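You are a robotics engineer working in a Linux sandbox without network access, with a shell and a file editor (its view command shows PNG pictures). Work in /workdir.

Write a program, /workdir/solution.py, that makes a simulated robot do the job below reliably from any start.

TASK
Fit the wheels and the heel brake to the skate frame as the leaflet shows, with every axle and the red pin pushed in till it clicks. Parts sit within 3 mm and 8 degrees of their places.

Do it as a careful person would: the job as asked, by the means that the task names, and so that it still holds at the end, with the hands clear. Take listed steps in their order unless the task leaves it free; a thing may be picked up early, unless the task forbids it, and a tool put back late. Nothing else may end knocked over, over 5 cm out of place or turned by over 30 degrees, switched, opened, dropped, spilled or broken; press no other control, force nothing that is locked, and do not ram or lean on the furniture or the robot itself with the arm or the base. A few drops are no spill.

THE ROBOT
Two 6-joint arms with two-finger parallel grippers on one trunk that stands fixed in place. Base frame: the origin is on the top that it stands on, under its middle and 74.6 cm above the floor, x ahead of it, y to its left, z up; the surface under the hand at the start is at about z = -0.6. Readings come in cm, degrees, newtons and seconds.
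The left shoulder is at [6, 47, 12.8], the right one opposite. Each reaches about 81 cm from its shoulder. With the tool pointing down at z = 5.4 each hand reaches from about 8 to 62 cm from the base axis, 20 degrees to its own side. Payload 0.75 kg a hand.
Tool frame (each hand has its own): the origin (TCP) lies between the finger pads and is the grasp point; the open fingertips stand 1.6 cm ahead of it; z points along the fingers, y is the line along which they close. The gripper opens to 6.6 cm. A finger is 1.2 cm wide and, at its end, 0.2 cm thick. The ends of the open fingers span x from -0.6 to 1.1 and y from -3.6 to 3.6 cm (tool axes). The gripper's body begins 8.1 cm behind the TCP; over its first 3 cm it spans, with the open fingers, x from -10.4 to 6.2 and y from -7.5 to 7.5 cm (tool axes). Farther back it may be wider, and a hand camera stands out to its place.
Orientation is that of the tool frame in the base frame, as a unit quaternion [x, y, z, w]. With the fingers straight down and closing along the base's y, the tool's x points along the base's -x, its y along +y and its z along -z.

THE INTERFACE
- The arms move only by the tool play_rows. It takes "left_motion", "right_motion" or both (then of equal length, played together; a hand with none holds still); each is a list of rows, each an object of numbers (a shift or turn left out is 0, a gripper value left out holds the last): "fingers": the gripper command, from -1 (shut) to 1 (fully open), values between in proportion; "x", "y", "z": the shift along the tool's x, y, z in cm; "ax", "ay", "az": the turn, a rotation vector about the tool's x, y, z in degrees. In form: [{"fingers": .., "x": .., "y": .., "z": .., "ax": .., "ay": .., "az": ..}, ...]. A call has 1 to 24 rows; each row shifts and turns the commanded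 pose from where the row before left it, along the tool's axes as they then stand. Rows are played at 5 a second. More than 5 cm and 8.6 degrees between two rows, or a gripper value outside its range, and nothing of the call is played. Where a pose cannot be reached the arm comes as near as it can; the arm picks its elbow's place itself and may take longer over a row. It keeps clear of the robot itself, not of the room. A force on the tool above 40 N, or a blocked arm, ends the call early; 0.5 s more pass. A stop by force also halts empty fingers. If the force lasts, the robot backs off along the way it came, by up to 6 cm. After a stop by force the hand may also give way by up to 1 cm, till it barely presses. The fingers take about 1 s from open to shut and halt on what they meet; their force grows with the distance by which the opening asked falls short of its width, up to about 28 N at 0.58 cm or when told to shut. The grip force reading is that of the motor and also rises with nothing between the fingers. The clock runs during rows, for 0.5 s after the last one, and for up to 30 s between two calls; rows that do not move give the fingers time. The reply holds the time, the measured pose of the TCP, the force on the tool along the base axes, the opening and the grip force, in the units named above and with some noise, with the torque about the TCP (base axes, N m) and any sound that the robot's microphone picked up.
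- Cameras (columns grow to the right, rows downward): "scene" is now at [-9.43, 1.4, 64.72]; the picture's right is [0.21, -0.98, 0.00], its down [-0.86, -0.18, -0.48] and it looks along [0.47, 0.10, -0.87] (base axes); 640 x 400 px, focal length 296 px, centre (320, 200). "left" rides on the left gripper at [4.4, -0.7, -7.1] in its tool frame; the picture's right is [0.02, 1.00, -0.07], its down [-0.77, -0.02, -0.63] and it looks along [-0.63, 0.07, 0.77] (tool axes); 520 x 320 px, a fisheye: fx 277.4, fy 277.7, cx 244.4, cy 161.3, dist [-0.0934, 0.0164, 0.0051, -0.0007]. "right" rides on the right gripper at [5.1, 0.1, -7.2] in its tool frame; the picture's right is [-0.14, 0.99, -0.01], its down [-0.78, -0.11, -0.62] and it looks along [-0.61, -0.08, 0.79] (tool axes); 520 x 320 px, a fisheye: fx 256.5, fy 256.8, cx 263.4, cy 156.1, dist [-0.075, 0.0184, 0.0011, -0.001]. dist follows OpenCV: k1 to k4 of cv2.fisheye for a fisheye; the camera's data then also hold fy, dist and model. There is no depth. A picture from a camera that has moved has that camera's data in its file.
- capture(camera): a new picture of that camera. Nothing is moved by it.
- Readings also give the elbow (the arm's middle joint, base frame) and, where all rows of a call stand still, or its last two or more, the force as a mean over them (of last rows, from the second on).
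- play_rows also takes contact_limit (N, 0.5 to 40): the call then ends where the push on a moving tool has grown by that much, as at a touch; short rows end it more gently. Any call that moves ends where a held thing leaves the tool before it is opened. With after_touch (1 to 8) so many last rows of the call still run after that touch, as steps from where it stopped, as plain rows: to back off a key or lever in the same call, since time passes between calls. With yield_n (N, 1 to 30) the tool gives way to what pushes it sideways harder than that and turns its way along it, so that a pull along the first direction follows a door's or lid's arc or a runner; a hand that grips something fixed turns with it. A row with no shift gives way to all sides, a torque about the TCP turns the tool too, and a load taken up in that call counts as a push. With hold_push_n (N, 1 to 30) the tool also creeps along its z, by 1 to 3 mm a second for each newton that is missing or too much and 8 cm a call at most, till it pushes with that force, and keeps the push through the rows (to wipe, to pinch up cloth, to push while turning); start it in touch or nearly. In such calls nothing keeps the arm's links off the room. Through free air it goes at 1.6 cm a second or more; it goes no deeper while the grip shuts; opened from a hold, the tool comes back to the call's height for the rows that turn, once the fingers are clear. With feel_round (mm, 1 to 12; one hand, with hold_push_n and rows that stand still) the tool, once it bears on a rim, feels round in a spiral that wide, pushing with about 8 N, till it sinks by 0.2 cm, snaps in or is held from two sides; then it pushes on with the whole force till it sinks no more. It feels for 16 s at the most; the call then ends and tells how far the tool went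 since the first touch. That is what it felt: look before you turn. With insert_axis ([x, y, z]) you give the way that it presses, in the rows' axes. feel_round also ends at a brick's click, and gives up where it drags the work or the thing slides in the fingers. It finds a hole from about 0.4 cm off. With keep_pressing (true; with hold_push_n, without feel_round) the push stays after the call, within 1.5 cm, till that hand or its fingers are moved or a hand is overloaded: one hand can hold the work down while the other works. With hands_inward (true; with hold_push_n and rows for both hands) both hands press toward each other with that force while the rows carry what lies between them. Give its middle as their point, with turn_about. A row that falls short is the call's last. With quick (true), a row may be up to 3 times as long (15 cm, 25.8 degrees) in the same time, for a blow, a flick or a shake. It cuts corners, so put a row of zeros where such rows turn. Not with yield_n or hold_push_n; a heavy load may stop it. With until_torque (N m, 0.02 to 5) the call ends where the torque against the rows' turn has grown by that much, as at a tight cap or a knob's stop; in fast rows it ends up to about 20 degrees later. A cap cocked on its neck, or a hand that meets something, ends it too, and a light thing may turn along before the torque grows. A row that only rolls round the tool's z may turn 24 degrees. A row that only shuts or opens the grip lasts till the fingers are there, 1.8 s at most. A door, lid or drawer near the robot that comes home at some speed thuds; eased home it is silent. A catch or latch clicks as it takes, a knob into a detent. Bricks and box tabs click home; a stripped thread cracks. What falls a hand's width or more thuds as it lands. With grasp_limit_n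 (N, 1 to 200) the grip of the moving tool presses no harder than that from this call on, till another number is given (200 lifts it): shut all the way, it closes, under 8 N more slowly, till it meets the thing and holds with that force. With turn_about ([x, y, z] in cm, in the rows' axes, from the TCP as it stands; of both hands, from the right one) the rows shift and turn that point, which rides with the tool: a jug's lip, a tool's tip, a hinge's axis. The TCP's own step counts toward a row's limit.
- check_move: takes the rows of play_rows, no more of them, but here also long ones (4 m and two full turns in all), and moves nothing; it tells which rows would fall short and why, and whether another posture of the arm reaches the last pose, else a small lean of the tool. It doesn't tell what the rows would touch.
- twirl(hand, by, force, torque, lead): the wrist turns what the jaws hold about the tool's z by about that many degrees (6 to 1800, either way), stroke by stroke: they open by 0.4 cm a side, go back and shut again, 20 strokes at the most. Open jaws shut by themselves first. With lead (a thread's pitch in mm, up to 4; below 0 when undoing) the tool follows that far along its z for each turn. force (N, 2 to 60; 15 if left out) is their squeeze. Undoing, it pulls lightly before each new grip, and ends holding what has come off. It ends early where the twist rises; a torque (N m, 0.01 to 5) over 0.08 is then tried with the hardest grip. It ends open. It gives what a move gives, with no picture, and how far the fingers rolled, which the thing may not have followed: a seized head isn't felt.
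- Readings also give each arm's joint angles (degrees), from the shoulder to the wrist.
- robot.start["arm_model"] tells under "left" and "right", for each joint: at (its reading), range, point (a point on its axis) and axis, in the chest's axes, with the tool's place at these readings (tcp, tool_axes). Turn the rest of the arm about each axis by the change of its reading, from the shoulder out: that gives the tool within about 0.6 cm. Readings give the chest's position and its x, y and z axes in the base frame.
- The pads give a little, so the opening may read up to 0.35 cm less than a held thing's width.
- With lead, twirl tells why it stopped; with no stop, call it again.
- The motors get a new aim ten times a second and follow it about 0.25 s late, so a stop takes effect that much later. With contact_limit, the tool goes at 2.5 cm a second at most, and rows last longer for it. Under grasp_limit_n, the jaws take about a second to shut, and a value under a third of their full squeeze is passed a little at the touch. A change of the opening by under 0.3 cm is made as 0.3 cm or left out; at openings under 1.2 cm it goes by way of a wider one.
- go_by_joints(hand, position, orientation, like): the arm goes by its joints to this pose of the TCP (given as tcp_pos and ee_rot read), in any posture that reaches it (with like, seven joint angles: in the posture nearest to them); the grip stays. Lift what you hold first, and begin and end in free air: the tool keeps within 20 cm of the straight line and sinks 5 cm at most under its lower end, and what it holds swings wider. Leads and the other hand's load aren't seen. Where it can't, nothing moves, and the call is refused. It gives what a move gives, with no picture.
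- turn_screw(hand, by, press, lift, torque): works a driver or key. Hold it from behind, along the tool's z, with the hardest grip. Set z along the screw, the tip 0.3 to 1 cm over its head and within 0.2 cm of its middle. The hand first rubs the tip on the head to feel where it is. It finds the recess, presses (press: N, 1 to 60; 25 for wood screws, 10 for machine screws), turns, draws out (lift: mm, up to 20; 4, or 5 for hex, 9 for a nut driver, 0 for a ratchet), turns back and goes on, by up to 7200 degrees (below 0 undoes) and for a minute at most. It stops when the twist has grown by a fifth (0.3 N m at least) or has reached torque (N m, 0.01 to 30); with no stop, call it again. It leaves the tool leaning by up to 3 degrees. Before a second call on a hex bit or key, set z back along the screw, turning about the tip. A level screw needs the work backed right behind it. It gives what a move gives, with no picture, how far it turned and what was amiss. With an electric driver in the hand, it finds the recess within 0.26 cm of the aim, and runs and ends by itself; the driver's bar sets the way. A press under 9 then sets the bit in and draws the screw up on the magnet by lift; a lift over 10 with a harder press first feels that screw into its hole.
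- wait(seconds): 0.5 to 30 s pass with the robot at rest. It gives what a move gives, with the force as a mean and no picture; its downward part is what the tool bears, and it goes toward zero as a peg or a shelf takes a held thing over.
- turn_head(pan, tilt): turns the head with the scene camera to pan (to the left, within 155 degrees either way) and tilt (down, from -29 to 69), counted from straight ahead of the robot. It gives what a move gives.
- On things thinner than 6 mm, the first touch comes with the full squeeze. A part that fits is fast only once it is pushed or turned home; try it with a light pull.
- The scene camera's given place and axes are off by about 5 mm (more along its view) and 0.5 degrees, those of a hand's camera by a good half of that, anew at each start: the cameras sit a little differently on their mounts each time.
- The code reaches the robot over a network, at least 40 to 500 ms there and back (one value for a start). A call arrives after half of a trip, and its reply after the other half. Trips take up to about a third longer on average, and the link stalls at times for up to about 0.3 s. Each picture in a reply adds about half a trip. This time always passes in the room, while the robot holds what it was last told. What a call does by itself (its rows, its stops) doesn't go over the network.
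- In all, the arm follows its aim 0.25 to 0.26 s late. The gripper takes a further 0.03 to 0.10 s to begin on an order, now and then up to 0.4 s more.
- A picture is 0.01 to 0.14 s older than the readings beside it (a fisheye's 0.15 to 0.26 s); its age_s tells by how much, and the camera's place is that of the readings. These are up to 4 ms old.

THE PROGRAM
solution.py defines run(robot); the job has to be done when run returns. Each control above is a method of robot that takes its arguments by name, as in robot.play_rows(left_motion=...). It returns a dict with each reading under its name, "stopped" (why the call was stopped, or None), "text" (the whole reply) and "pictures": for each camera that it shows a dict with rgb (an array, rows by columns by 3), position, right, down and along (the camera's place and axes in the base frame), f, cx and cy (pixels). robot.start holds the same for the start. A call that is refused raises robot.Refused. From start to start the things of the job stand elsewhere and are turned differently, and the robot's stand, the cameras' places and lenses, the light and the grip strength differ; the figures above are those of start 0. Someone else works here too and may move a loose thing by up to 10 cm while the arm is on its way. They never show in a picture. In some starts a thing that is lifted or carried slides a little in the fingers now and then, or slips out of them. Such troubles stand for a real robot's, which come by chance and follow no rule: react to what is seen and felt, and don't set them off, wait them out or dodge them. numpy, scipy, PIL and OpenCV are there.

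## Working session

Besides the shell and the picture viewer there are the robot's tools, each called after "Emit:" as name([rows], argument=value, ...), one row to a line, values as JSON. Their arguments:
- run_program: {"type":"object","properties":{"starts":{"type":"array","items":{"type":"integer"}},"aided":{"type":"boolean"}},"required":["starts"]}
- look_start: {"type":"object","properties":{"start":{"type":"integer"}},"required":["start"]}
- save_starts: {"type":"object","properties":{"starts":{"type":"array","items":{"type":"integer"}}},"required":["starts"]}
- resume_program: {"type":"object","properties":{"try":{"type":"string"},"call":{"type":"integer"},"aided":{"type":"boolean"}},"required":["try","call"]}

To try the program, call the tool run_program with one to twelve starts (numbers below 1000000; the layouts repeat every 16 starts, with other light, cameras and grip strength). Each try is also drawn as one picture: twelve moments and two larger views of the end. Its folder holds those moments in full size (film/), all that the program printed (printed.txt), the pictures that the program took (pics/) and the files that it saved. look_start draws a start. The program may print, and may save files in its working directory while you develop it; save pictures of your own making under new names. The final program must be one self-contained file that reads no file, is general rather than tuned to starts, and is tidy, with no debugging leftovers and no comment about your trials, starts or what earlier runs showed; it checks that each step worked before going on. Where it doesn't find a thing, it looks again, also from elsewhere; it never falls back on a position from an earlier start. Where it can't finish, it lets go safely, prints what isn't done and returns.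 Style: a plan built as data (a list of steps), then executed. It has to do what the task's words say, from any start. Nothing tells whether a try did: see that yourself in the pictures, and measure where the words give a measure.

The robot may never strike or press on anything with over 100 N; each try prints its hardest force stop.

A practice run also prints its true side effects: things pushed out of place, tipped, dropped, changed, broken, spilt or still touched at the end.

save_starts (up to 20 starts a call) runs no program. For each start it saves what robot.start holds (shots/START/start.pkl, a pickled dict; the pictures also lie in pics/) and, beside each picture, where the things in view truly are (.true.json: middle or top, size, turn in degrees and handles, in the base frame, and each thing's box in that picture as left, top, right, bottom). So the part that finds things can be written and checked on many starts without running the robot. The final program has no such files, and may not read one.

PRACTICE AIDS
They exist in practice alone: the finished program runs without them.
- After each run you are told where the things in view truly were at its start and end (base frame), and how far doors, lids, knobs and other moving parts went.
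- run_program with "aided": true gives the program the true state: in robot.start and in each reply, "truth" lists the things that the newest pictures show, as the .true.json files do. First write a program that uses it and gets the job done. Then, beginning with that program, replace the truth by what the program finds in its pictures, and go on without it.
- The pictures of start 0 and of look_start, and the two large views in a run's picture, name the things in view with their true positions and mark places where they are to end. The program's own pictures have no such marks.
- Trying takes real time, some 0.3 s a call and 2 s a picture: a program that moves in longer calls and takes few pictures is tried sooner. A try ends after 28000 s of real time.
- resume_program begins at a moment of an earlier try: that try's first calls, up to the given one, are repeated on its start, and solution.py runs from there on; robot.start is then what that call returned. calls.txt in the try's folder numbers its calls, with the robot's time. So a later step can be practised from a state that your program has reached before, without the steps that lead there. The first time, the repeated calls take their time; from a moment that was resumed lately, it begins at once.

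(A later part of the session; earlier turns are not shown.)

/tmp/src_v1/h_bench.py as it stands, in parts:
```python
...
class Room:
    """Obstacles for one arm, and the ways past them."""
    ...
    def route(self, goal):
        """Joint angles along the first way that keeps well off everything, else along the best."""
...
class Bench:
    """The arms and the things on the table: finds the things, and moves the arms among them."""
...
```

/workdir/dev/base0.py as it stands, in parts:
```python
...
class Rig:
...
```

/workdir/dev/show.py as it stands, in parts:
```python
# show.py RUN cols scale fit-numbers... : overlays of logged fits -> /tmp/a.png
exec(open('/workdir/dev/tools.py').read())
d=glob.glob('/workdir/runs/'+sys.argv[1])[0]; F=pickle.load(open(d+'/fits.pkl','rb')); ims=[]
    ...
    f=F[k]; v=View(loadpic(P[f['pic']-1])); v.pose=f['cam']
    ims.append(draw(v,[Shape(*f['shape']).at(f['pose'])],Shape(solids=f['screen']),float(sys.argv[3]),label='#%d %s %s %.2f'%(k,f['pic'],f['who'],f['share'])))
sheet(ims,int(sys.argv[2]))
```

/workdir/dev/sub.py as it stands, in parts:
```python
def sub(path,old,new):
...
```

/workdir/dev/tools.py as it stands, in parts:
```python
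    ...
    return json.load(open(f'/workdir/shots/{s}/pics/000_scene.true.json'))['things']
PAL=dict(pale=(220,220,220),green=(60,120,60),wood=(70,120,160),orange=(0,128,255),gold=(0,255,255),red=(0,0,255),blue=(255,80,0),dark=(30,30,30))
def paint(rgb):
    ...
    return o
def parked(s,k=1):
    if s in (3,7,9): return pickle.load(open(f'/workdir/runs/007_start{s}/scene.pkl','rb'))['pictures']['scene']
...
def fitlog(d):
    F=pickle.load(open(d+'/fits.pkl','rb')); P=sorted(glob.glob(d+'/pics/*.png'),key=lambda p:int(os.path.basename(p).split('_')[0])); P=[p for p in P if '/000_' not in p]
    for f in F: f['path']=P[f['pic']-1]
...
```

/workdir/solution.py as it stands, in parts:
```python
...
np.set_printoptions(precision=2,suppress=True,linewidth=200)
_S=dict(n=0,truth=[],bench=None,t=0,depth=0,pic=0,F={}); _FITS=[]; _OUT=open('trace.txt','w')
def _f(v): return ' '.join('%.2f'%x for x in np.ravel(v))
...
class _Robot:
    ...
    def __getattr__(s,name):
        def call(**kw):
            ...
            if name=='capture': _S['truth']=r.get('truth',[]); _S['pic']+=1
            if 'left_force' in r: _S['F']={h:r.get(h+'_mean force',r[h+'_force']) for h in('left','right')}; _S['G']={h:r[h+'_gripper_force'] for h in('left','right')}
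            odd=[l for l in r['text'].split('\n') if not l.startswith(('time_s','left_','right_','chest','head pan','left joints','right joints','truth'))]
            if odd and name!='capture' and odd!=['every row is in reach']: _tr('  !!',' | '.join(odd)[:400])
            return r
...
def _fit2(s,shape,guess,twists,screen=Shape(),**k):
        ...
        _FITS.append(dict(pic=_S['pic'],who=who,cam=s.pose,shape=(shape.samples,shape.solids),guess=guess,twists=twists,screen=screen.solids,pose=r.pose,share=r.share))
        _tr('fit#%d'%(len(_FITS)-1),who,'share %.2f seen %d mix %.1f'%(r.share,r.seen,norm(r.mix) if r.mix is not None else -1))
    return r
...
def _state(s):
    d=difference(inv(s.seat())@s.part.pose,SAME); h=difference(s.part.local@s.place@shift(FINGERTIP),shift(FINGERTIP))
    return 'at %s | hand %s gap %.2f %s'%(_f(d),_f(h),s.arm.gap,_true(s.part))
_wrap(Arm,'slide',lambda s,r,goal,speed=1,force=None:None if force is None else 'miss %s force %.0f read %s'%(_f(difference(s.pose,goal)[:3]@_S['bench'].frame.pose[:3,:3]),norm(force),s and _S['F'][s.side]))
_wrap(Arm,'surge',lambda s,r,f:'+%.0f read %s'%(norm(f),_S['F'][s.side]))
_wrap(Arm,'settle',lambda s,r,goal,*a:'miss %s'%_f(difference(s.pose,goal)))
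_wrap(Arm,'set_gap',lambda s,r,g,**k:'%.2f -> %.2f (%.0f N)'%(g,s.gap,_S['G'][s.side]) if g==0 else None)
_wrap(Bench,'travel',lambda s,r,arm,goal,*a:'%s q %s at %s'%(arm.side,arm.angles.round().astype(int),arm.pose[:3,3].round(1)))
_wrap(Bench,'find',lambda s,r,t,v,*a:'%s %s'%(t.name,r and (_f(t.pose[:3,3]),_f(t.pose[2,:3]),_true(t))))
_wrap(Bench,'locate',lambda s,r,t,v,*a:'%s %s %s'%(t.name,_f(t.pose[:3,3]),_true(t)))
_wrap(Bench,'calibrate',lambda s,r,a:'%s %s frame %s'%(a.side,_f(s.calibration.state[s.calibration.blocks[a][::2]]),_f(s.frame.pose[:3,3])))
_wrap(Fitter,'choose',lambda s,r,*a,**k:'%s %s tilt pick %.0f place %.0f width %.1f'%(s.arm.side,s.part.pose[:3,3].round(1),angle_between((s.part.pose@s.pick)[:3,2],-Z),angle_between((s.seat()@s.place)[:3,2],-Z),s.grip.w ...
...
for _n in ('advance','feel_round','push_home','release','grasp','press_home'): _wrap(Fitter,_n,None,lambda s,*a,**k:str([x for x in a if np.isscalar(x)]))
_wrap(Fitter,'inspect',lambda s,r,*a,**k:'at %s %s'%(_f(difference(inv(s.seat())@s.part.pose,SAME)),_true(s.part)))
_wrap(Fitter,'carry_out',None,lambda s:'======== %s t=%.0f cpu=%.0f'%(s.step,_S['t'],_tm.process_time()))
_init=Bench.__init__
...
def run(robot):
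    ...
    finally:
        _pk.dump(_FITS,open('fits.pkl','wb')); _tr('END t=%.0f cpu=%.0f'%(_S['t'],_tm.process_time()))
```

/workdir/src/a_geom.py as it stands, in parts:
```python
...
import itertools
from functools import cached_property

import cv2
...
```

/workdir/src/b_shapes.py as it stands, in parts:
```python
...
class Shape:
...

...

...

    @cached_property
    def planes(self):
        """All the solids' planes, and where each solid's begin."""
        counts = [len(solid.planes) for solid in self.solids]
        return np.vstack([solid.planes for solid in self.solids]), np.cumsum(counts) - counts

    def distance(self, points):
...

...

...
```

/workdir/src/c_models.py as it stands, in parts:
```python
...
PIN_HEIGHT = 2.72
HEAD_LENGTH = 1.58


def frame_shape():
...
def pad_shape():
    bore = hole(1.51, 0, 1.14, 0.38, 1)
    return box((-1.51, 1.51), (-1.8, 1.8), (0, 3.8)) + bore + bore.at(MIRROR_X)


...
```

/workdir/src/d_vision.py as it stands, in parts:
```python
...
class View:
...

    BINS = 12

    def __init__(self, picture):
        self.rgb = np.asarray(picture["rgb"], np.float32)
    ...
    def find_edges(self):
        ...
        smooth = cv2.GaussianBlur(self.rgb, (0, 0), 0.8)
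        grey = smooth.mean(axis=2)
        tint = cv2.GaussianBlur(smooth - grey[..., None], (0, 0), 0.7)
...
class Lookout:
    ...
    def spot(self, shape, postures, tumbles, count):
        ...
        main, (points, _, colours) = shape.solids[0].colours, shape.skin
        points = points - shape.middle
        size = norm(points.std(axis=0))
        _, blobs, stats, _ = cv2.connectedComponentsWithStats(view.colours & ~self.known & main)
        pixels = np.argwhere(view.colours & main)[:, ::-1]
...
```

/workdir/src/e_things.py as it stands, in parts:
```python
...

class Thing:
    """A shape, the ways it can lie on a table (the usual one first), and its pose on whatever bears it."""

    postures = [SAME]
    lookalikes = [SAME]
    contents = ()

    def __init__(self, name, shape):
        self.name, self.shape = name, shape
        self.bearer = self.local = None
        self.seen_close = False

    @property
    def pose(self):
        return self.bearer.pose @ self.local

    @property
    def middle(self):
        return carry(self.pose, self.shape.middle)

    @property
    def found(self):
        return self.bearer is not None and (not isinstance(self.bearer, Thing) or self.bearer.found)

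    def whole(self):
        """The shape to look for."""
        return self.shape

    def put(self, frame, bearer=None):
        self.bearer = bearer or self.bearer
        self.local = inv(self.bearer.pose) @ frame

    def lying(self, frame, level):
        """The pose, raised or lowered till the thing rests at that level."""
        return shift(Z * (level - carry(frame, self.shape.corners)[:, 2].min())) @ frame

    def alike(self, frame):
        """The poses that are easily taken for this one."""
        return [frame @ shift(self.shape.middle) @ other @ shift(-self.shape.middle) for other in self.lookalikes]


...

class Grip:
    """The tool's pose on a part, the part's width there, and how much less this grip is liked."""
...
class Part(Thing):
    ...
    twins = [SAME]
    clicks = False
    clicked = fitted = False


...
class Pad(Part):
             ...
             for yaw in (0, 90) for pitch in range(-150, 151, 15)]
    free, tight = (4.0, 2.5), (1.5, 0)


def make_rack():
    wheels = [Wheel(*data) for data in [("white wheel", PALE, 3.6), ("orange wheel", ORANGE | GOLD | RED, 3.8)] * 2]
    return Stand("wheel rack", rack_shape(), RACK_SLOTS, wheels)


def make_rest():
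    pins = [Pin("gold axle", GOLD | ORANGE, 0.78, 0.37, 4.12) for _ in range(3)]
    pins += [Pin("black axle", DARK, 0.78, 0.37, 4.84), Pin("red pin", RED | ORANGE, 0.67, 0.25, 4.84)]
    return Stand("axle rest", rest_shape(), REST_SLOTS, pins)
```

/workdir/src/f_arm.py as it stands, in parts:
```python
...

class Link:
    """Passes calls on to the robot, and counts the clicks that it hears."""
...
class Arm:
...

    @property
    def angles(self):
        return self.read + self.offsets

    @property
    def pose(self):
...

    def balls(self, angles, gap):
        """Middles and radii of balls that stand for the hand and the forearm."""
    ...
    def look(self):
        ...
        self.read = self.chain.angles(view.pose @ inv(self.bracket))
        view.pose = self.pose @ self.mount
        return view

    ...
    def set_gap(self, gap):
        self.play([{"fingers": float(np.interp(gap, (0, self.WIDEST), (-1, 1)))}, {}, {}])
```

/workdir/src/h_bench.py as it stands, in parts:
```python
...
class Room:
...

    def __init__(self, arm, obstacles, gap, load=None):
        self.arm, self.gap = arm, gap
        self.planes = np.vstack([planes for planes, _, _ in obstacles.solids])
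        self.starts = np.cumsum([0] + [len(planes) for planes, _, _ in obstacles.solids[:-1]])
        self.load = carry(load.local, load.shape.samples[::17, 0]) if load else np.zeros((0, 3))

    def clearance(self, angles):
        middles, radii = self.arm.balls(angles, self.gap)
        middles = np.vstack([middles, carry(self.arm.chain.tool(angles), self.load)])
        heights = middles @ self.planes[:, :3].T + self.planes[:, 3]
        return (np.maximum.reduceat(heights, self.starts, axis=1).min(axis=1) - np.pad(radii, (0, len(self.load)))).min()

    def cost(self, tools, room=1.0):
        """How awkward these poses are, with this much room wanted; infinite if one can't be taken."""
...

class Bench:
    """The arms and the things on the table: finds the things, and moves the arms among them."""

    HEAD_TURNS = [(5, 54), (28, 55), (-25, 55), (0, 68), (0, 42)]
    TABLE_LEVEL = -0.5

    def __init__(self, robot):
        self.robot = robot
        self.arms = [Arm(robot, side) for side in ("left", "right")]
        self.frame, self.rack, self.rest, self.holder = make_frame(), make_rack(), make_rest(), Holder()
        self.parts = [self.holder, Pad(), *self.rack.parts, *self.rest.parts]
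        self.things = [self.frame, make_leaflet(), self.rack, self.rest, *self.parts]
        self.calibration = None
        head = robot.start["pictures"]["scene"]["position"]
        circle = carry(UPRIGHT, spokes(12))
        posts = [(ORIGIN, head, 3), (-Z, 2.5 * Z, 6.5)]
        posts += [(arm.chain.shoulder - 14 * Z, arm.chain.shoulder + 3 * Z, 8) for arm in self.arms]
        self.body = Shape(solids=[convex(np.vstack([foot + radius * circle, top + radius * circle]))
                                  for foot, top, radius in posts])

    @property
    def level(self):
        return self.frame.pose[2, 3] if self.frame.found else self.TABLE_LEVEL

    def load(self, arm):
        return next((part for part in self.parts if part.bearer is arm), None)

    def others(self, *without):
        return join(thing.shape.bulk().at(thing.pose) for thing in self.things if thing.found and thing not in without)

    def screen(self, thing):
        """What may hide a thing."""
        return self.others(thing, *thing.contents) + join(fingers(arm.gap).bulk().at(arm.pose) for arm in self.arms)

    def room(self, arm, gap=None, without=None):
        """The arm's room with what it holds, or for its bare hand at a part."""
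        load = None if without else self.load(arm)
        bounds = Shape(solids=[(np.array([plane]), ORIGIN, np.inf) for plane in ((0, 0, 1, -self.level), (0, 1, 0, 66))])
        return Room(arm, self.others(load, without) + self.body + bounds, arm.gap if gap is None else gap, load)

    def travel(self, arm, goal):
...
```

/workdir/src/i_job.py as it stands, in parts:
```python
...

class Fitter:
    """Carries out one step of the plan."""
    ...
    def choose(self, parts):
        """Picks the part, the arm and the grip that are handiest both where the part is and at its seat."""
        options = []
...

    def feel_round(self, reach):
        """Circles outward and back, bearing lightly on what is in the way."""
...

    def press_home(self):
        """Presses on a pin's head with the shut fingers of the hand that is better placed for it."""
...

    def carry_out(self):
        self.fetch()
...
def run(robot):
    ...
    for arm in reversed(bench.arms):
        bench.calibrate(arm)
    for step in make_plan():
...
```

View /tmp/a.png

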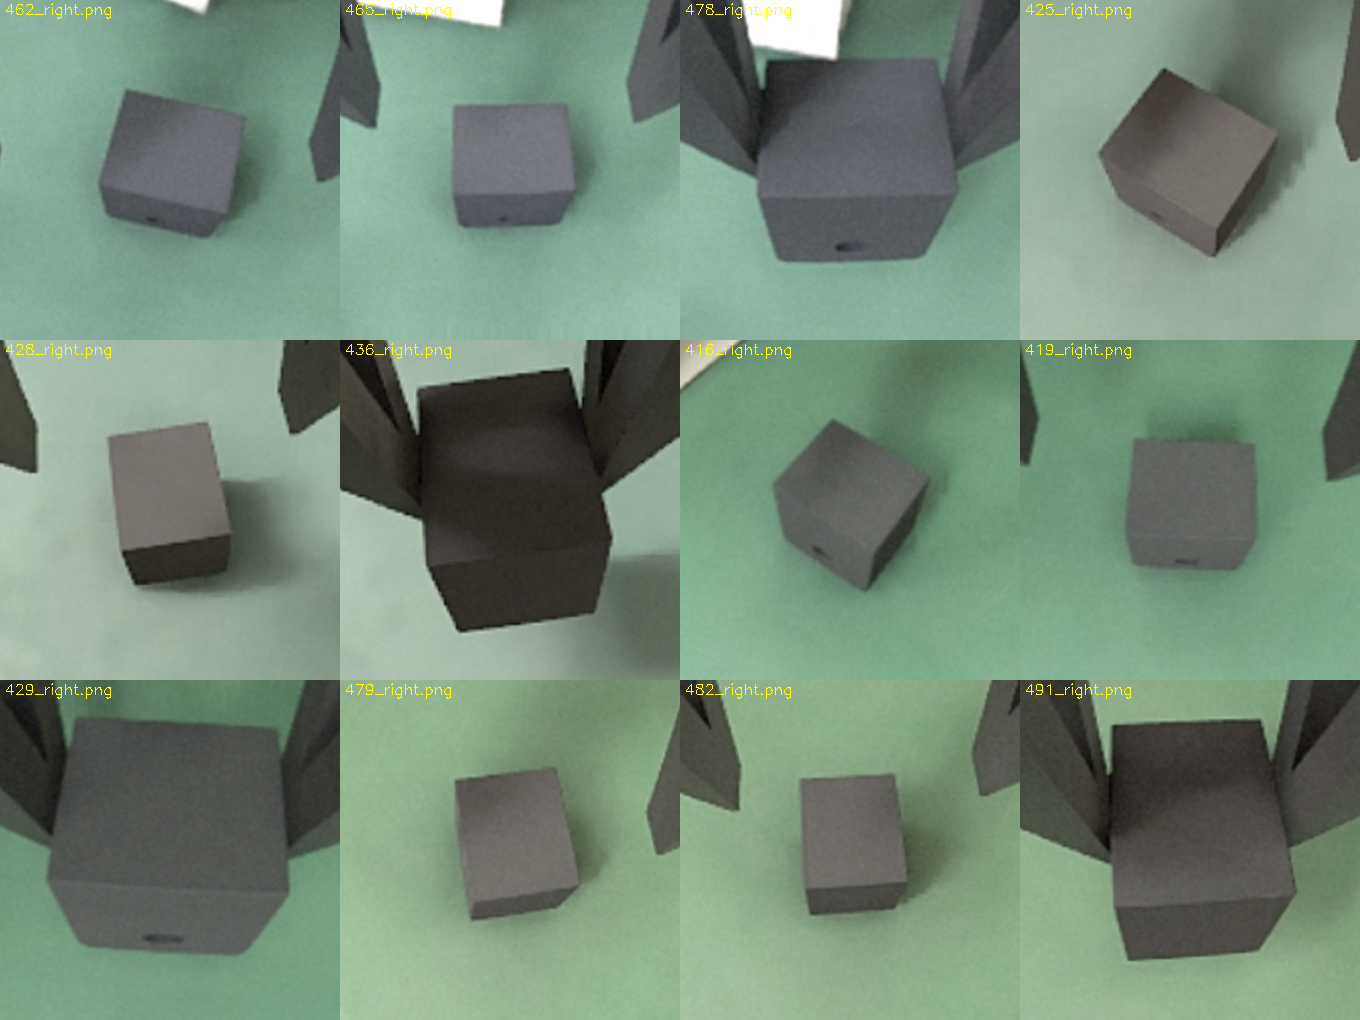

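```bash
cd /workdir; python - <<'E'
exec(open('dev/sub.py').read())
between('src/h_bench.py','    def __init__(self, arm, obstacles, gap','    def cost(self','''    def __init__(self, arm, obstacles, gap, load=None):
        self.arm, self.obstacles, self.gap = arm, obstacles, gap
        self.load = carry(load.local, load.shape.skin[0][:50]) if load else np.zeros((0, 3))

    def clearance(self, angles):
        middles, radii = self.arm.balls(angles, min(self.gap, Arm.WIDEST))
        middles = np.vstack([middles, carry(self.arm.chain.tool(angles), self.load)])
        return (self.obstacles.distance(middles) - np.pad(radii, (0, len(self.load)))).min()

''')
between('src/h_bench.py','class Bench:',None,'''class Bench:
    """The arms and the things on the table: finds the things, and moves the arms among them."""

    HEAD_TURNS = [(5, 54), (28, 55), (-25, 55), (0, 68), (0, 42)]
    TABLE_LEVEL = -0.5

    def __init__(self, robot):
        self.link = Link(robot)
        self.arms = [Arm(self.link, side) for side in ("left", "right")]
        self.frame, rack, rest = Frame("skate frame", frame_shape()), make_rack(), make_rest()
        self.parts = [Holder("brake holder", holder_shape()), Pad("brake pad", pad_shape()), *rack.parts, *rest.parts]
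        self.things = [self.frame, Thing("leaflet", leaflet_shape()), rack, rest, *self.parts]
        self.calibration = None
        self.body = rod(ORIGIN, np.array(robot.start["pictures"]["scene"]["position"]), 3) + rod(-Z, 2.5 * Z, 6.5)
        self.body += join(rod(arm.chain.shoulder - 14 * Z, arm.chain.shoulder + 3 * Z, 8) for arm in self.arms)
        for wheel in rack.parts:
            wheel.nests += [(self.frame, shift(0, y, AXLE_HEIGHT)) for y in np.linspace(*AXLE_PLACES[::3], 13)]

    @property
    def level(self):
        return self.frame.pose[2, 3] if self.frame.found else self.TABLE_LEVEL

    def load(self, arm):
        return next((part for part in self.parts if part.bearer is arm), None)

    def others(self, *without):
        return join(thing.shape.bulk().at(thing.pose) for thing in self.things if thing.found and thing not in without)

    def screen(self, thing):
        """What may hide a thing."""
        hands = join(fingers(arm.gap).bulk().at(arm.pose) for arm in self.arms)
        return self.others(thing, *thing.contents) + hands

    def room(self, arm, gap=None, without=None):
        """The arm's room with what it holds, or for its bare hand at a part."""
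        load = None if without else self.load(arm)
        wide = (-200, 200)
        bounds = Shape(solids=[Solid(grid(wide, wide, (-200, self.level))), Solid(grid(wide, (-200, -66), wide))])
        return Room(arm, self.others(load, without) + self.body + bounds, arm.gap if gap is None else gap, load)

    def travel(self, arm, goal):
        angles = goal if goal.ndim == 1 else arm.chain.angles(goal)
        if np.abs(angles - arm.angles).max() > 0.5:
            arm.follow(arm.paced(self.room(arm).route(angles), 2.5 if self.load(arm) else 4))

    def park(self, *arms):
        for arm in arms:
            if not arm.parked:
                self.travel(arm, arm.home)

    def go(self, arm, goal):
        self.park(*(other for other in self.arms if other is not arm))
        self.travel(arm, goal)

    def viewpoints(self, arm, point, distance, screen, yaw=None, sights=()):
        """Poses of the tool that show a point, with their costs; along about that yaw or one of those sights."""
        room, eye = self.room(arm, arm.WIDEST), arm.mount[:3, 3]
        aim = shift(-eye - distance * unit(FINGERTIP + 0.5 * X - eye))
        outward = point - arm.chain.shoulder
        facing, play = (heading(outward), 90) if yaw is None else (yaw, 20)
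        for swing, lean in itertools.product(range(-90, 91, 15), range(-30, 61, 10)):
            tool = shift(point) @ turn(lean * unit(np.cross(outward, Z))) @ turn(Z * (facing + swing)) @ DOWN
            for tool in (tool @ turn(pitch * Y) @ aim for pitch in ((0, -25) if sights else (0,))):
                astray = min((angle_between(point - carry(tool, eye), sight) for sight in sights), default=0)
                hidden = screen.hides(point + grid((-1, 1), (-1, 1), 0.5), carry(tool, eye)).mean()
                yield room.cost([tool], 15) + (swing / play) ** 2 + (astray / 12) ** 2 + 8 * hidden, arm, tool

    def look_from(self, viewpoints):
        cost, arm, tool = min(viewpoints, key=lambda entry: entry[0] + entry[1].parked)
        if cost == np.inf:
            raise Trouble("there is no place to look from")
        self.go(arm, tool)
        arm.open()
        return arm.look()

    def look_at(self, thing, point, sights=()):
        screen = self.others(thing, *thing.contents)
        return self.look_from(entry for arm in self.arms
                              for entry in self.viewpoints(arm, point, thing.viewed_from, screen, sights=sights))

    def overview(self, pan, tilt):
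        """A picture of the scene camera, lined up by the skate frame once that is known."""
        self.park(*self.arms)
        self.link.call("turn_head", pan=pan, tilt=tilt)
        view = self.link.view("scene")
        if self.frame.found:
            fit = view.fit(self.frame.shape, self.frame.pose, leeway(view.pose, 0.7, 0.5), self.screen(self.frame))
            view.pose = self.frame.pose @ inv(fit.pose) @ view.pose
        return view

    def sightings(self, thing, view):
        """Where a thing may be in a picture: scores and poses, the best first."""
        screen, shape = self.screen(thing), thing.whole()
        lookout = Lookout(view, screen + self.body, self.level)

        def sighting(guess, flat):
            guess = thing.lying(guess, self.level) if flat else guess
            play = ((0.6, 0.6, 0.3), (0.5, 0.5, 2.5 + 15 / shape.size)) if flat else (0.7, 12)
            fit = view.fit(shape, guess, leeway(shift(carry(guess, shape.middle)), *play), screen)
            if fit.share < 0.35 or screen.contains(carry(fit.pose, shape.skin[0])).mean() > 0.25:
                return 0, fit.pose, flat
            usual = thing.tilt(fit.pose, thing.postures[0]) < 20
            score = fit.merit + view.coloured(shape, fit.pose, screen) + thing.marked(view, fit.pose)
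            return score + 0.05 * (flat + usual), fit.pose, flat

        found = [sighting(guess, True) for guess in lookout.spot(shape, thing.postures, False, 3)]
        if thing.fallen:
            nests = [bearer.pose @ nest for bearer, nest in thing.nests if bearer.found]
            nests = [nest for nest in nests if view.coloured(shape, nest, screen) > 0.5]
            found += [sighting(guess, False) for guess in lookout.spot(shape, thing.postures, True, 8) + nests]
        for _, frame, flat in sorted(found, key=itemgetter(0))[-2:]:
            found += [sighting(guess, flat) for guess in thing.alike(frame)]
        return [(score, frame) for score, frame, _ in sorted(found, key=itemgetter(0), reverse=True) if score > 0.8]

    def find(self, thing, view, least=1.25):
        """Searches a whole picture for a thing; tells whether it is there."""
        score, frame = max(self.sightings(thing, view), key=itemgetter(0), default=(0, None))
        if score > least:
            if thing is self.frame:
                self.calibration = Calibration(self.arms, frame)
            thing.put(frame, self.calibration)
            if thing.contents:
                thing.sort(view)
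        return score > least

    def survey(self):
        """Looks round with the scene camera till it has seen everything, or at least the frame."""
        for pan, tilt in self.HEAD_TURNS:
            view = self.overview(pan, tilt)
            if self.frame.found or self.find(self.frame, view):
                if all([thing.bearer or self.find(thing, view, 1.05) for thing in self.things]):
                    return
        if not self.frame.found:
            raise Trouble("can't find the skate frame")

    def leads(self, thing):
        """Where to look for a thing: where it was last, where the scene camera sees its like, all over the table."""
        if thing.local is not None:
            yield thing.middle if thing.found else np.r_[thing.last_seen[:2], self.level + 3]
        for pan, tilt in self.HEAD_TURNS[:3]:
            for _, frame in self.sightings(thing, self.overview(pan, tilt)):
                yield carry(frame, thing.shape.middle)
        yield from carry(self.frame.pose, grid((6, -7, -20, 18), (0, 14, -14, 28, -28, 42, -42), 2))

    def seek(self, thing):
        """Looks for a thing with the hands' cameras till two pictures show it."""
        visited = []
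        for point in self.leads(thing):
            if all(norm(point - other) > 4 for other in visited):
                visited.append(point)
                with suppress(Trouble):
                    thing.seen_close = (self.find(thing, self.look_at(thing, point))
                                        and self.find(thing, self.look_at(thing, thing.middle, thing.sights())))
                if thing.seen_close:
                    return
                thing.lose()
        raise Hopeless(f"can't find the {thing.name}")

    def see_frame(self, arm, view):
        return self.calibration.see_frame(arm, view, self.frame.shape, self.screen(self.frame))

    def calibrate(self, arm):
        """Shows a hand's camera its own fingers, and the frame from several sides."""
        side = np.sign(arm.chain.shoulder[1])
        good = 0
        for place, yaw, distance in ((8, -70, 30), (11, 0, 21), (3, -90, 19), (0, -10, 19), (8, -45, 25), (10, -110, 22)):
            point = carry(self.frame.pose, (0, side * place - 2, 4))
            view = self.look_from(self.viewpoints(arm, point, distance, Shape(), heading(self.frame.pose[:, 0]) + side * yaw))
            self.calibration.see_fingers(arm, view)
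            good += self.see_frame(arm, view)
            if good == 4:
                return
        raise Trouble(f"the {arm.side} camera doesn't make out the frame")

    def refit(self, thing, view, shifts, turns):
        """Corrects a thing's pose by a picture; tells whether it was there."""
        screen, shape = self.screen(thing), thing.whole()
        fit = view.fit(shape, thing.pose, leeway(shift(thing.pose[:3, 3]), shifts, turns), screen)
        if fit.share < 0.5 or view.coloured(shape, fit.pose, screen) < 0.35:
            return False
        thing.put(fit.pose)
        return True

    def locate(self, part, view):
        """Corrects a loose part's pose, and its stand's; what isn't there any more counts as lost."""
        base = part.unit
        tilt = 0.4 if base.lies_flat(self.level) else 4
        if not self.refit(base, view, (0.3, 0.3, 0.2), (tilt, tilt, 2.5)):
            base.lose()
        elif base is not part and not self.refit(part, view, (0.2, 0.2, 0.1), 2):
            part.lose()
        if not part.found:
            raise Trouble(f"the {part.name} is not where it was")


''')
sub('src/a_geom.py','from functools import cached_property\n','from contextlib import suppress\nfrom functools import cached_property\nfrom operator import itemgetter\n')
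sub('src/f_arm.py','''class Link:''','''class Hopeless(Trouble):
    """Trying again would not help."""


class Link:''')
sub('src/f_arm.py','''    def balls(self''','''    @property
    def parked(self):
        return np.abs(self.angles - self.home).max() < 10

    def balls(self''')
sub('src/f_arm.py','''(-1, 1)))}, {}, {}])
''','''(-1, 1)))}, {}, {}])

    def open(self):
        if self.gap < self.WIDEST - 0.3:
            self.set_gap(self.WIDEST)
''')
sub('src/b_shapes.py','''    @cached_property
    def skin(self):''','''    @cached_property
    def size(self):
        return norm(self.skin[0].std(axis=0))

    @cached_property
    def skin(self):''')
sub('src/d_vision.py','''        points = points - shape.middle
        size = norm(points.std(axis=0))
''','''        points, size = points - shape.middle, shape.size
''')
between('src/e_things.py','class Thing:','class Grip:','''class Thing:
    """A shape and its pose on whatever bears it.

    Its postures are the ways it can lie on a table, the usual one first. Its nests are the places on
    other things that it may fall into.
    """

    postures = [SAME]
    lookalikes = [SAME]
    contents = ()
    viewed_from = 27
    bearer = local = last_seen = None
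    seen_close = fallen = False

    def __init__(self, name, shape):
        self.name, self.shape, self.nests = name, shape, []

    @property
    def pose(self):
        return self.bearer.pose @ self.local

    @property
    def middle(self):
        return carry(self.pose, self.shape.middle)

    @property
    def found(self):
        return self.bearer is not None and (not isinstance(self.bearer, Thing) or self.bearer.found)

    def whole(self):
        """The shape to look for."""
        return self.shape

    def put(self, frame, bearer=None):
        self.bearer = bearer or self.bearer
        self.local = inv(self.bearer.pose) @ frame

    def lose(self):
        if self.found:
            self.last_seen, self.fallen = self.middle, isinstance(self, Part)
        self.bearer, self.seen_close = None, False

    def lying(self, frame, level):
        """The pose, raised or lowered till the thing rests at that level."""
        return shift(Z * (level - carry(frame, self.shape.corners)[:, 2].min())) @ frame

    @staticmethod
    def tilt(frame, posture):
        return angle_between(frame[2, :3], posture[2, :3])

    def lies_flat(self, level):
        return (min(self.tilt(self.pose, posture) for posture in self.postures) < 2.5
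                and norm(self.lying(self.pose, level) - self.pose) < 0.6)

    def alike(self, frame):
        """The poses that are easily taken for this one."""
        return [frame @ shift(self.shape.middle) @ other @ shift(-self.shape.middle) for other in self.lookalikes]

    def marked(self, view, frame):
        """What speaks for a pose in a picture, besides its edges and colours."""
        return 0

    def sights(self):
        """The lines of sight that tell most of how it lies."""
        return []


class Frame(Thing):
    lookalikes = HALF_TURNS


class Stand(Thing):
    """A thing with parts in its slots."""

    lookalikes = HALF_TURNS

    def __init__(self, name, shape, slots, parts):
        super().__init__(name, shape)
        self.parts = parts
        for index, part in enumerate(parts):
            part.nests = [(self, part.lying(slot, slot[2, 3])) for slot in slots]
            part.bearer, part.local = part.nests[index]

    @property
    def contents(self):
        return [part for part in self.parts if part.bearer is self]

    def whole(self):
        colours = np.bitwise_or.reduce([solid.colours for part in self.parts for solid in part.shape.solids])
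        return self.shape + join(part.shape.at(part.local) for part in self.contents).painted(colours)

    def places(self, part):
        return [self.pose @ nest for bearer, nest in part.nests if bearer is self]

    def sort(self, view):
        """Tells by their colours which part is in which slot."""
        shares = [[view.coloured(part.shape, place) for place in self.places(part)] for part in self.contents]
        for part, index in zip(self.contents, linear_sum_assignment(shares, maximize=True)[1]):
            part.put(self.places(part)[index])


''')
sub('src/e_things.py','''    clicks = False
    clicked = fitted = False
''','''    viewed_from = 20
    clicks = clicked = False

    @property
    def unit(self):
        """What to look for to find it: its stand, or itself."""
        return self.bearer if isinstance(self.bearer, Stand) else self
''')
sub('src/e_things.py','''    free, tight = (4.0, 2.5), (1.5, 0)
''','''    free, tight = (4.0, 2.5), (1.5, 0)

    def marked(self, view, frame):
        """How well the bore stands out from the face round it."""
        facing = unit(carry(inv(frame), view.eye) - self.shape.middle)[0]
        mouth = PAD_BORE * (np.sign(facing), 1, 1)
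        inner, outer = (view.sample(view.grey, view.project(carry(frame, mouth + radius * spokes(16)))) for radius in (0.2, 0.7))
        contrast = norm(inner - outer.mean()) / 4 / (outer.std() + 0.5)
        return 0.08 * np.clip(contrast - 1, 0, 3) * (abs(facing) > 0.3)

    def sights(self):
        return [side * self.pose[:3, 0] - 0.9 * Z for side in (-1, 1)]
''')
sub('src/c_models.py','hole(1.51, 0, 1.14, 0.38, 1)','hole(*PAD_BORE, 0.38, 1)')
sub('src/c_models.py','HEAD_LENGTH = 1.58\n','HEAD_LENGTH = 1.58\nPAD_BORE = np.array([1.51, 0, 1.14])\n')
sub('src/d_vision.py','        grey = smooth.mean(axis=2)','        grey = self.grey = smooth.mean(axis=2)')
between('src/i_job.py','class Fitter:',None,'''class Hold:
    """A part in one arm's grip: the tool's pose on it where it is taken, and where it is put."""

    HOVER = shift(1.5, 0, -6.5)
    LIFT = shift(4 * Z)
    CLEAR = shift(-3 * Z)
    GAP_TO_TAKE, GAP_TO_LEAVE = 1.6, 0.8

    def __init__(self, bench, part, arm, grip):
        self.bench, self.part, self.arm, self.grip = bench, part, arm, grip
        self.pick = self.place = self.origin = self.target = None

    @classmethod
    def handiest(cls, bench, parts, targets):
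        """The hold that best suits both a part and a target, if there is one.

        A target is a cost, a pose for the part and the shift from there to where the part comes from.
        """
        best, least = None, np.inf
        for part, arm in itertools.product(parts, bench.arms):
            room = bench.room(arm, without=part)
            for grip in part.grips:
                holds = [twin @ grip.pose for twin in part.twins]
                room.gap = grip.width + cls.GAP_TO_TAKE
                picks = [grip.cost + room.cost([tool, tool @ cls.HOVER, cls.LIFT @ tool]) for tool in part.pose @ holds]
                room.gap = grip.width + cls.GAP_TO_LEAVE
                for cost, target, back in targets:
                    if min(picks) + cost + 1 < least:
                        places = [cost + room.cost([tool, back @ tool, tool @ cls.CLEAR]) for tool in target @ holds]
                        if min(picks) + min(places) < least:
                            best, least = cls(bench, part, arm, grip), min(picks) + min(places)
                            best.pick, best.place, best.target = holds[np.argmin(picks)], holds[np.argmin(places)], target
        return best

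    def grasp(self):
        bench, arm, part = self.bench, self.arm, self.part
        arm.set_gap(self.grip.width + self.GAP_TO_TAKE)
        bench.go(arm, part.pose @ self.pick @ self.HOVER)
        for back, within in ((2.8, 0.2), (0, 0.12), (0, 0.1)):
            before = part.pose
            bench.locate(part, arm.look())
            change = difference(part.pose, before)
            if norm(change[:3]) > 0.4 + 0.5 * back or norm(change[3:]) > 10:
                raise Trouble(f"the {part.name} has moved")
            arm.settle(part.pose @ self.pick @ shift(-back * Z), within)
        self.origin = part.pose @ self.pick @ inv(self.place), part.bearer
        slip = difference(inv(arm.pose) @ part.pose @ self.pick, SAME) * [1, 0, 1, 0, 1, 0]
        arm.set_gap(0)
        if abs(arm.gap + 0.15 - self.grip.width) > 0.45:
            part.lose()
            raise Trouble(f"the fingers missed the {part.name}")
        part.bearer, part.local = arm, moved(SAME, slip) @ inv(self.place)
        arm.slide(self.LIFT @ arm.pose, 0.6, ORIGIN)
        self.check(arm.look())

    @property
    def empty(self):
        return self.arm.gap < self.grip.width - 0.7

    def check(self, view):
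        """Sees how the part sits in the fingers."""
        arm, part = self.arm, self.part
        if self.empty:
            raise Trouble(f"the {part.name} slipped out of the fingers")
        firm, slid = (view.fit(part.shape, part.pose, leeway(arm.pose @ shift(FINGERTIP), *play), self.bench.screen(part))
                      for play in (((0.08, 0.03, 0.08), (0.7, 0.8, 0.7)), ((0.4, 0.03, 0.4), (3, 10, 3))))
        fit = slid if slid.merit > firm.merit + 0.08 else firm
        if fit.share > 0.45:
            part.put(fit.pose)

    def let_go(self, frame, bearer):
        self.part.put(frame, bearer)
        self.arm.set_gap(self.grip.width + self.GAP_TO_LEAVE)
        self.arm.slide(self.arm.pose @ self.CLEAR, 0.8, ORIGIN)

    def set_down(self, frame, bearer):
        arm, part = self.arm, self.part
        self.bench.go(arm, self.LIFT @ frame @ inv(part.local))
        self.check(arm.look())
        arm.settle(shift(2.2 * Z) @ frame @ inv(part.local), 0.15)
        arm.slide(frame @ inv(part.local), 0.3, -Z)
        part.seen_close = False
        self.let_go(frame, bearer)


class Fitter:
    """Carries out one step of the plan."""

    TRIES = 7
    TOLERANCE = (0.3, 8)

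    def __init__(self, bench, step):
        self.bench, self.step = bench, step
        self.base = next(thing for thing in bench.things if thing.name == step.onto)
        self.parts = [part for part in bench.parts if part.name == step.part and part.bearer is not self.base]
        self.hold = None
        self.clicks_before = np.inf

    @property
    def part(self):
        return self.parts[0]

    @property
    def held(self):
        return isinstance(self.part.bearer, Arm)

    @property
    def clicked(self):
        return self.bench.link.clicks > self.clicks_before

    @property
    def way(self):
        return self.seat()[:3, :3] @ self.part.way

    def seat(self, distance=0):
        """The part's pose at this distance before its seat."""
        return self.base.pose @ self.step.seat @ shift(-distance * self.part.way)

    def goal(self, distance):
        return self.seat(distance) @ inv(self.part.local)

    def outstanding(self):
        return difference(self.seat(), self.part.pose)[:3] @ self.way

    def misfit(self, frame):
        """How far a pose of the part is from its seat, in cm and in degrees."""
        misses = [difference(frame @ twin, self.seat()) for twin in self.part.twins]
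        return norm(np.reshape(misses, (-1, 2, 3)), axis=2).min(axis=0)

    def stopovers(self):
        """Targets on free spots of the table, which cost the less the more they are like the seat."""
        bench, part = self.bench, self.part
        spots = grid(range(14, 50, 3), range(-36, 37, 3), bench.level + 1)
        spots = spots[(bench.others(part) + bench.body).distance(spots) > 2 * part.shape.size]
        spots = spots[np.argsort(norm(spots - self.seat()[:3, 3], axis=1))]
        for spot, posture, yaw in itertools.product(spots[distinct(spots, 10, 5)], part.postures, range(0, 360, 30)):
            target = part.lying(standing(spot, yaw) @ posture @ shift(-part.shape.middle), bench.level)
            yield self.misfit(target) @ (0.1, 0.1), target, Hold.LIFT

    def fetch(self):
        """Takes the part up; where no grip suits the seat too, it is first laid down better."""
        bench = self.bench
        for _ in range(5):
            if not self.part.unit.seen_close:
                bench.seek(self.part.unit)
            direct = Hold.handiest(bench, self.parts, [(0, self.seat(), shift(-self.part.free[0] * self.way))])
            self.hold = direct or Hold.handiest(bench, self.parts, sorted(self.stopovers(), key=itemgetter(0)))
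            if not self.hold:
                break
            self.parts = [self.hold.part]
            self.hold.grasp()
            if direct:
                return
            self.hold.set_down(self.hold.target, bench.calibration)
        self.part.unit.seen_close = False
        raise Trouble(f"no hand can take the {self.part.name} to its place")

    def watch(self):
        view = self.hold.arm.look()
        self.bench.see_frame(self.hold.arm, view)
        if self.base is not self.bench.frame:
            self.bench.refit(self.base, view, 0.04, 0.25)
        self.hold.check(view)

    def feel_round(self, reach):
        """Circles outward and back, bearing lightly on what is in the way."""
        arm = self.hold.arm
        middle = self.goal(max(self.outstanding() - 0.45, -0.15))
        across = np.linalg.svd([self.way])[2][1:]
        radii = reach * np.interp(np.arange(44), (0, 24, 38, 43), (0.2, 1, 0.5, 0))
        phases = np.radians(40) * np.arange(44)
        offsets = (radii * [np.cos(phases), np.sin(phases)]).T @ across
        arm.follow([arm.chain.angles(shift(offset) @ middle) for offset in offsets], ORIGIN)

    def advance(self, distance):
        """Moves the part on through a tight place, feeling for it where the part sits up."""
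        for reach, force in ((0, 0), (0, 1.5), (0.12, 0), (0.22, 0), (0.32, 0)):
            if reach:
                self.feel_round(reach)
            self.hold.arm.slide(self.goal(distance), 0.25, force * self.way)
            self.watch()
            if self.outstanding() < distance + 0.25:
                return
        raise Trouble(f"the {self.part.name} doesn't go in")

    def push(self, arm, home, short, hardest):
        """Pushes the tool towards a pose till it is that short of it or the part clicks; harder where it stalls."""
        force, left, lasting = 0, difference(home, arm.pose)[:3] @ self.way, arm.strength(home, self.way)
        while left > short and force <= hardest and not self.clicked:
            arm.slide(shift((0.5 - left) * self.way) @ home, 0.25, min(force, lasting) * self.way)
            if force > lasting + 1 and not self.clicked:
                arm.surge((force - lasting) * self.way)
            before, left = left, difference(home, arm.pose)[:3] @ self.way
            force += 2.5 * (before - left < 0.3)
        arm.slide(arm.pose, force=ORIGIN)

    def insert(self):
        arm, part = self.hold.arm, self.part
        self.bench.go(arm, self.goal(part.free[0]))
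        self.watch()
        arm.settle(self.goal(part.free[1]), 0.15, self.way)
        self.watch()
        arm.settle(self.goal(part.free[1]), 0.07, self.way)
        self.clicks_before = self.bench.link.clicks
        for distance in part.tight:
            self.advance(distance)
        if part.clicks:
            self.push(arm, self.goal(0), 0.8, 10)
        self.hold.let_go(self.seat(self.outstanding() * part.clicks), self.base)
        self.inspect(arm)

    def press_home(self):
        """Presses on a pin's head with the shut fingers of the hand that is better placed for it."""
        bench, options, out = self.bench, [], self.outstanding()
        for arm in bench.arms:
            room = bench.room(arm, 0, self.part)
            for press in self.part.presses:
                poses = [self.seat(out + 1.5) @ press, self.seat() @ press]
                options.append((room.cost(poses) - min(arm.strength(poses[1], self.way), 30), arm, press))
        cost, arm, press = min(options, key=itemgetter(0))
        if cost == np.inf:
            raise Hopeless(f"no hand can press on the {self.part.name}")
        bench.go(arm, self.seat(out + 1.5) @ press)
        bench.see_frame(arm, arm.look())
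        arm.set_gap(0)
        arm.settle(self.seat(out + 0.5) @ press, 0.15, self.way)
        with suppress(Trouble):
            self.push(arm, self.seat() @ press, -0.5, 36)
        left = difference(self.seat() @ press, arm.pose)[:3] @ self.way
        self.part.put(self.seat(0 if self.clicked else np.clip(left, 0.2, out)))
        arm.slide(self.seat(out + 1.5) @ press, 0.6, ORIGIN)
        self.inspect(arm)

    def inspect(self, arm):
        """Sees how the part sits: from where the hand is, else from elsewhere."""
        bench, part = self.bench, self.part
        arm.open()
        for sight in (None, (1, 0, -1), (1, 0.7, -1.5), (1, -0.7, -1.5)):
            view = bench.look_at(part, part.middle, [bench.frame.pose[:3, :3] @ sight]) if sight else arm.look()
            bench.see_frame(view.arm, view)
            if bench.refit(part, view, 0.2, 2):
                return
        if not self.clicked:
            part.lose()
            raise Trouble(f"the {part.name} is not in its place")

    def verify(self):
        if self.part.clicks and not self.clicked:
            raise Trouble(f"the {self.part.name} hasn't clicked")
        if not self.part.clicks and any(self.misfit(self.part.pose) > self.TOLERANCE):
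            self.part.put(self.part.pose, self.bench.calibration)
            self.part.seen_close = True
            raise Trouble(f"the {self.part.name} doesn't sit right")

    def back_off(self):
        """Brings the hand at work out into free air, with the part if it still holds it."""
        bench = self.bench
        if self.held and self.hold.empty:
            self.part.lose()
        for arm in bench.arms:
            with suppress(Trouble):
                if self.part.bearer is arm:
                    if self.misfit(self.part.pose)[0] < self.part.free[1]:
                        arm.slide(self.goal(self.part.free[0]), 0.4, ORIGIN)
                elif not arm.parked:
                    arm.set_gap(arm.gap + Hold.GAP_TO_LEAVE)
                    arm.slide(arm.pose @ Hold.CLEAR, 0.8, ORIGIN)

    def give_up(self):
        """Lays the part back where it was taken."""
        if self.held:
            with suppress(Trouble):
                self.hold.set_down(*self.hold.origin)

    def carry_out(self):
        """Goes on from wherever the part is, till it sits."""
        for tries_left in reversed(range(self.TRIES)):
            try:
                if not self.held and self.part.bearer is not self.base:
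                    self.fetch()
                if self.held:
                    self.insert()
                if self.part.clicks and not self.clicked:
                    self.press_home()
                return self.verify()
            except Trouble as trouble:
                self.back_off()
                if isinstance(trouble, Hopeless) or not tries_left:
                    self.give_up()
                    raise
                print(f"{self.step}: {trouble}; trying again")


def run(robot):
    bench, plan = Bench(robot), make_plan()
    try:
        bench.survey()
        for arm in reversed(bench.arms):
            bench.calibrate(arm)
        while plan:
            Fitter(bench, plan[0]).carry_out()
            print("Done:", plan.pop(0))
    except Trouble as trouble:
        print(f"Stopped: {trouble}. Not done:", "; ".join(map(str, plan)))
    for arm in bench.arms:
        with suppress(Trouble):
            bench.park(arm)
''')
sub('src/f_arm.py','        view.pose = self.pose @ self.mount\n','        view.arm, view.pose = self, self.pose @ self.mount\n')
sub('src/d_vision.py','    BINS = 12\n','    BINS = 12\n    arm = None\n')
sub('src/e_things.py','clicks = clicked = False','clicks = False')
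E
cat > dev/hook.py <<'E'


# ======== dev only: tracing
import pickle as _pk, time as _tm, sys as _sys, os as _os, traceback as _tb
np.set_printoptions(precision=2,suppress=True,linewidth=200)
_S=dict(n=0,truth=[],bench=None,t=0,depth=0,pic=0,F={},step=-1,fitter=None); _FITS=[]; _SIGHT=[]; _OUT=open('trace.txt','w')
_START=int(_os.getcwd().split('start')[-1].split('_')[0]) if 'start' in _os.getcwd() else 0
_DROPS={}; _RND=np.random.default_rng(_START)
def _f(v): return ' '.join('%.2f'%x for x in np.ravel(v))
def _tr(*a): print('%4d'%_S['n'],' '*_S['depth'],*a,file=_OUT,flush=True)
def _plain(sh): return sh.samples,[(s.corners,s.planes,s.colours) for s in sh.solids]
class _Robot:
    def __init__(s,r): s._r=r; s.start=r.start; s.Refused=r.Refused
    def __getattr__(s,name):
        def call(**kw):
            try: r=getattr(s._r,name)(**kw)
            except Exception as e: _tr('REFUSED',name,e); raise
            _S['n']+=1; _S['t']=r.get('time_s',_S['t'])
            if name=='capture': _S['truth']=r.get('truth',[]); _S['pic']+=1
            if 'left_force' in r: _S['F']={h:r.get(h+'_mean force',r[h+'_force']) for h in('left','right')}; _S['G']={h:r[h+'_gripper_force'] for h in('left','right')}
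            odd=[l for l in r['text'].split('\n') if not l.startswith(('time_s','left_','right_','chest','head pan','left joints','right joints','truth'))]
            if odd and (name!='capture' or 'heard' in r['text']) and odd!=['every row is in reach']: _tr('  !!',' | '.join(odd)[:400])
            return r
        return call
def _true(part,frame=None):
    frame=part.pose if frame is None else frame; c=carry(frame,part.shape.middle)
    T=[t for t in _S['truth'] if t['name']==part.name]
    if not T or not _S['bench'].frame.found: return ''
    t=min(T,key=lambda t:norm(c-t['centre'])); F=_S['bench'].frame.pose
    return 'est-true %s yaw %.1f tilt %s/%.0f'%(_f((c-t['centre'])@F[:3,:3]),(heading(frame[:,0])-t['yaw'])%180-90,t['tilt'],angle_between(frame[:3,0],Z))
def _wrap(cls,name,after=None,before=None):
    f=getattr(cls,name,None)
    if f is None: return
    bound=hasattr(f,'__func__'); f=f.__func__ if bound else f
    def g(s,*a,**k):
        if before: _tr(name,before(s,*a,**k))
        _S['depth']+=1
        try: r=f(s,*a,**k)
        except Trouble as e:
            if not hasattr(e,'told'): e.told=1; _tr('TROUBLE',str(e)[:150])
            raise
        finally: _S['depth']-=1
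        if after:
            t=after(s,r,*a,**k)
            if t: _tr(name+':',t)
        return r
    setattr(cls,name,classmethod(g) if bound else g)
_fit=View.fit
def _fit2(s,shape,guess,twists,screen=Shape(),**k):
    r=_fit(s,shape,guess,twists,screen,**k); who=_sys._getframe(1).f_code.co_name
    if who!='sighting':
        _FITS.append(dict(pic=_S['pic'],who=who,cam=s.pose,shape=_plain(shape),guess=guess,twists=twists,screen=_plain(screen),pose=r.pose,share=r.share))
        _tr('fit#%d'%(len(_FITS)-1),who,'share %.2f seen %d mix %.1f'%(r.share,r.seen,norm(r.mix) if r.mix is not None else -1),'col %.2f'%s.coloured(shape,r.pose,screen) if who=='refit' else '')
    return r
View.fit=_fit2
def _state(h):
    s=_S['fitter']; d=difference(inv(s.seat())@h.part.pose,SAME); e=difference(h.part.local@h.place@shift(FINGERTIP),shift(FINGERTIP))
    return 'at %s | hand %s gap %.2f %s'%(_f(d),_f(e),h.arm.gap,_true(h.part))
def _sight(s,r,t,v,*a):
    _FITS.append(dict(pic=_S['pic'],who='sight '+t.name,cam=v.pose,shape=_plain(t.whole()),screen=_plain(s.screen(t)),pose=r[0][1] if r else SAME,share=r[0][0] if r else 0,truth=_S['truth'],fallen=t.fallen,index=s.things.index(t),
        world=[(x.pose if x.found else None,s.things.index(x.bearer) if x.bearer in s.things else -1) for x in s.things],arms=[(a.angles,a.gap,a.mount) for a in s.arms]))
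    return '#%d %s %s %s'%(len(_FITS)-1,t.name,_f([x[0] for x in r[:4]]),r and 'at %s up %s %s'%(_f(r[0][1][:3,3]),_f(r[0][1][2,:3]),_true(t,r[0][1])))
_wrap(Arm,'slide',lambda s,r,goal,speed=1,force=None:None if force is None else 'miss %s force %.0f read %s'%(_f(difference(s.pose,goal)[:3]@_S['bench'].frame.pose[:3,:3]),norm(force),s and _S['F'][s.side]))
_wrap(Arm,'surge',lambda s,r,f:'+%.0f read %s'%(norm(f),_S['F'][s.side]))
_wrap(Arm,'settle',lambda s,r,goal,*a:'miss %s'%_f(difference(s.pose,goal)))
_wrap(Arm,'set_gap',lambda s,r,g,**k:'%.2f -> %.2f (%.0f N)'%(g,s.gap,_S['G'][s.side]) if g==0 else None)
_wrap(Bench,'travel',lambda s,r,arm,goal,*a:'%s q %s at %s'%(arm.side,arm.angles.round().astype(int),arm.pose[:3,3].round(1)))
_wrap(Bench,'sightings',_sight)
_wrap(Bench,'locate',lambda s,r,t,v,*a:'%s %s %s'%(t.name,_f(t.pose[:3,3]),_true(t)))
_wrap(Bench,'calibrate',lambda s,r,a:'%s %s frame %s'%(a.side,_f(s.calibration.state[s.calibration.blocks[a][::2]]),_f(s.frame.pose[:3,3])))
_wrap(Hold,'handiest',lambda c,s,*a,**k:'%s %s tilt pick %.0f place %.0f width %.1f to %s up %s'%(s.arm.side,s.part.pose[:3,3].round(1),angle_between((s.part.pose@s.pick)[:3,2],-Z),angle_between((s.target@s.place)[:3,2],-Z),s.grip.width,s.target[:3,3].round(1),s.target[2,:3].round(1)) if s else 'none')
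_wrap(Hold,'check',lambda s,r,*a,**k:_state(s))
for _c,_n in [(Fitter,n) for n in ('advance','feel_round','press_home','back_off','give_up','hand_over')]+[(Hold,n) for n in ('grasp','let_go','set_down')]+[(Bench,'seek')]: _wrap(_c,_n,None,lambda s,*a,**k:str([x for x in a if np.isscalar(x)]))
_wrap(Fitter,'push',lambda s,r,arm,home,*a:'left %.2f strength %.0f'%(difference(home,arm.pose)[:3]@s.way,arm.strength(home,s.way)))
_wrap(Fitter,'inspect',lambda s,r,*a,**k:'at %s %s'%(_f(difference(inv(s.seat())@s.part.pose,SAME)),_true(s.part)))
def _begin(s):
    _S['fitter']=s; _S['step']+=1; return '======== %s t=%.0f cpu=%.0f'%(s.step,_S['t'],_tm.process_time())
_wrap(Fitter,'carry_out',None,_begin)
_follow=Arm.follow
def _follow2(s,path,force=None):
    """practice drops: opens the fingers somewhere along a carry"""
    if _DROPS.get(_S['step'],0)>0 and _S['bench'].load(s) and _sys._getframe(1).f_code.co_name=='travel' and len(path)>6:
        _DROPS[_S['step']]-=1; k=int(_RND.uniform(0.05,0.8)*min(len(path),22)); play=s.play
        def dropping(rows,**o):
            del s.play; rows=rows[:k+5]; rows[k]=dict(rows[k],fingers=1); _tr('FORCED DROP row',k,'of',len(path))
            c=s.command
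            for r in rows: c=c@moved(SAME,np.array([r[x] for x in ('x','y','z','ax','ay','az')]))
            play(rows); s.command=c; s.set_gap(0); raise Trouble('forced drop')
        s.play=dropping
    _follow(s,path,force)
Arm.follow=_follow2
_init=Bench.__init__
def _init2(s,r): _S['bench']=s; _init(s,r)
Bench.__init__=_init2
_run=run
def run(robot):
    try: _run(_Robot(robot))
    except Exception: _tr(_tb.format_exc()); raise
    finally:
        _pk.dump(_FITS,open('fits.pkl','wb')); _tr('END t=%.0f cpu=%.0f'%(_S['t'],_tm.process_time()))
E
cat > dev/x_wheels.py <<'E'
_DROPS.update({0:1,1:1})
_mp=make_plan
def make_plan(): return _mp()[:2]
E
python - <<'E'
exec(open('/workdir/dev/sub.py').read())
sub('dev/show.py',"[Shape(*f['shape']).at(f['pose'])],Shape(solids=f['screen'])","[mk(f['shape']).at(f['pose'])],mk(f['screen'])")
between('dev/tools.py','PAL=dict','def parked','''PAL={PALE:(220,220,220),GREEN:(60,120,60),WOOD:(70,120,160),ORANGE:(0,128,255),GOLD:(0,255,255),RED:(0,0,255),BLUE:(255,80,0),DARK:(30,30,30)}
def paint(v):
    o=np.zeros(v.rgb.shape,np.uint8)
    for k,c in PAL.items(): o[v.colours==k]=c
    return o[::-1,::-1].copy() if v.fisheye is not None else o
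def mk(t): return Shape(t[0],[Solid(*s) for s in t[1]])
''')
E
dev/build.sh dev/x_wheels.py; python -m pyflakes solution.py 2>&1 | head
```

```text
python3.13: No module named pyflakes
```

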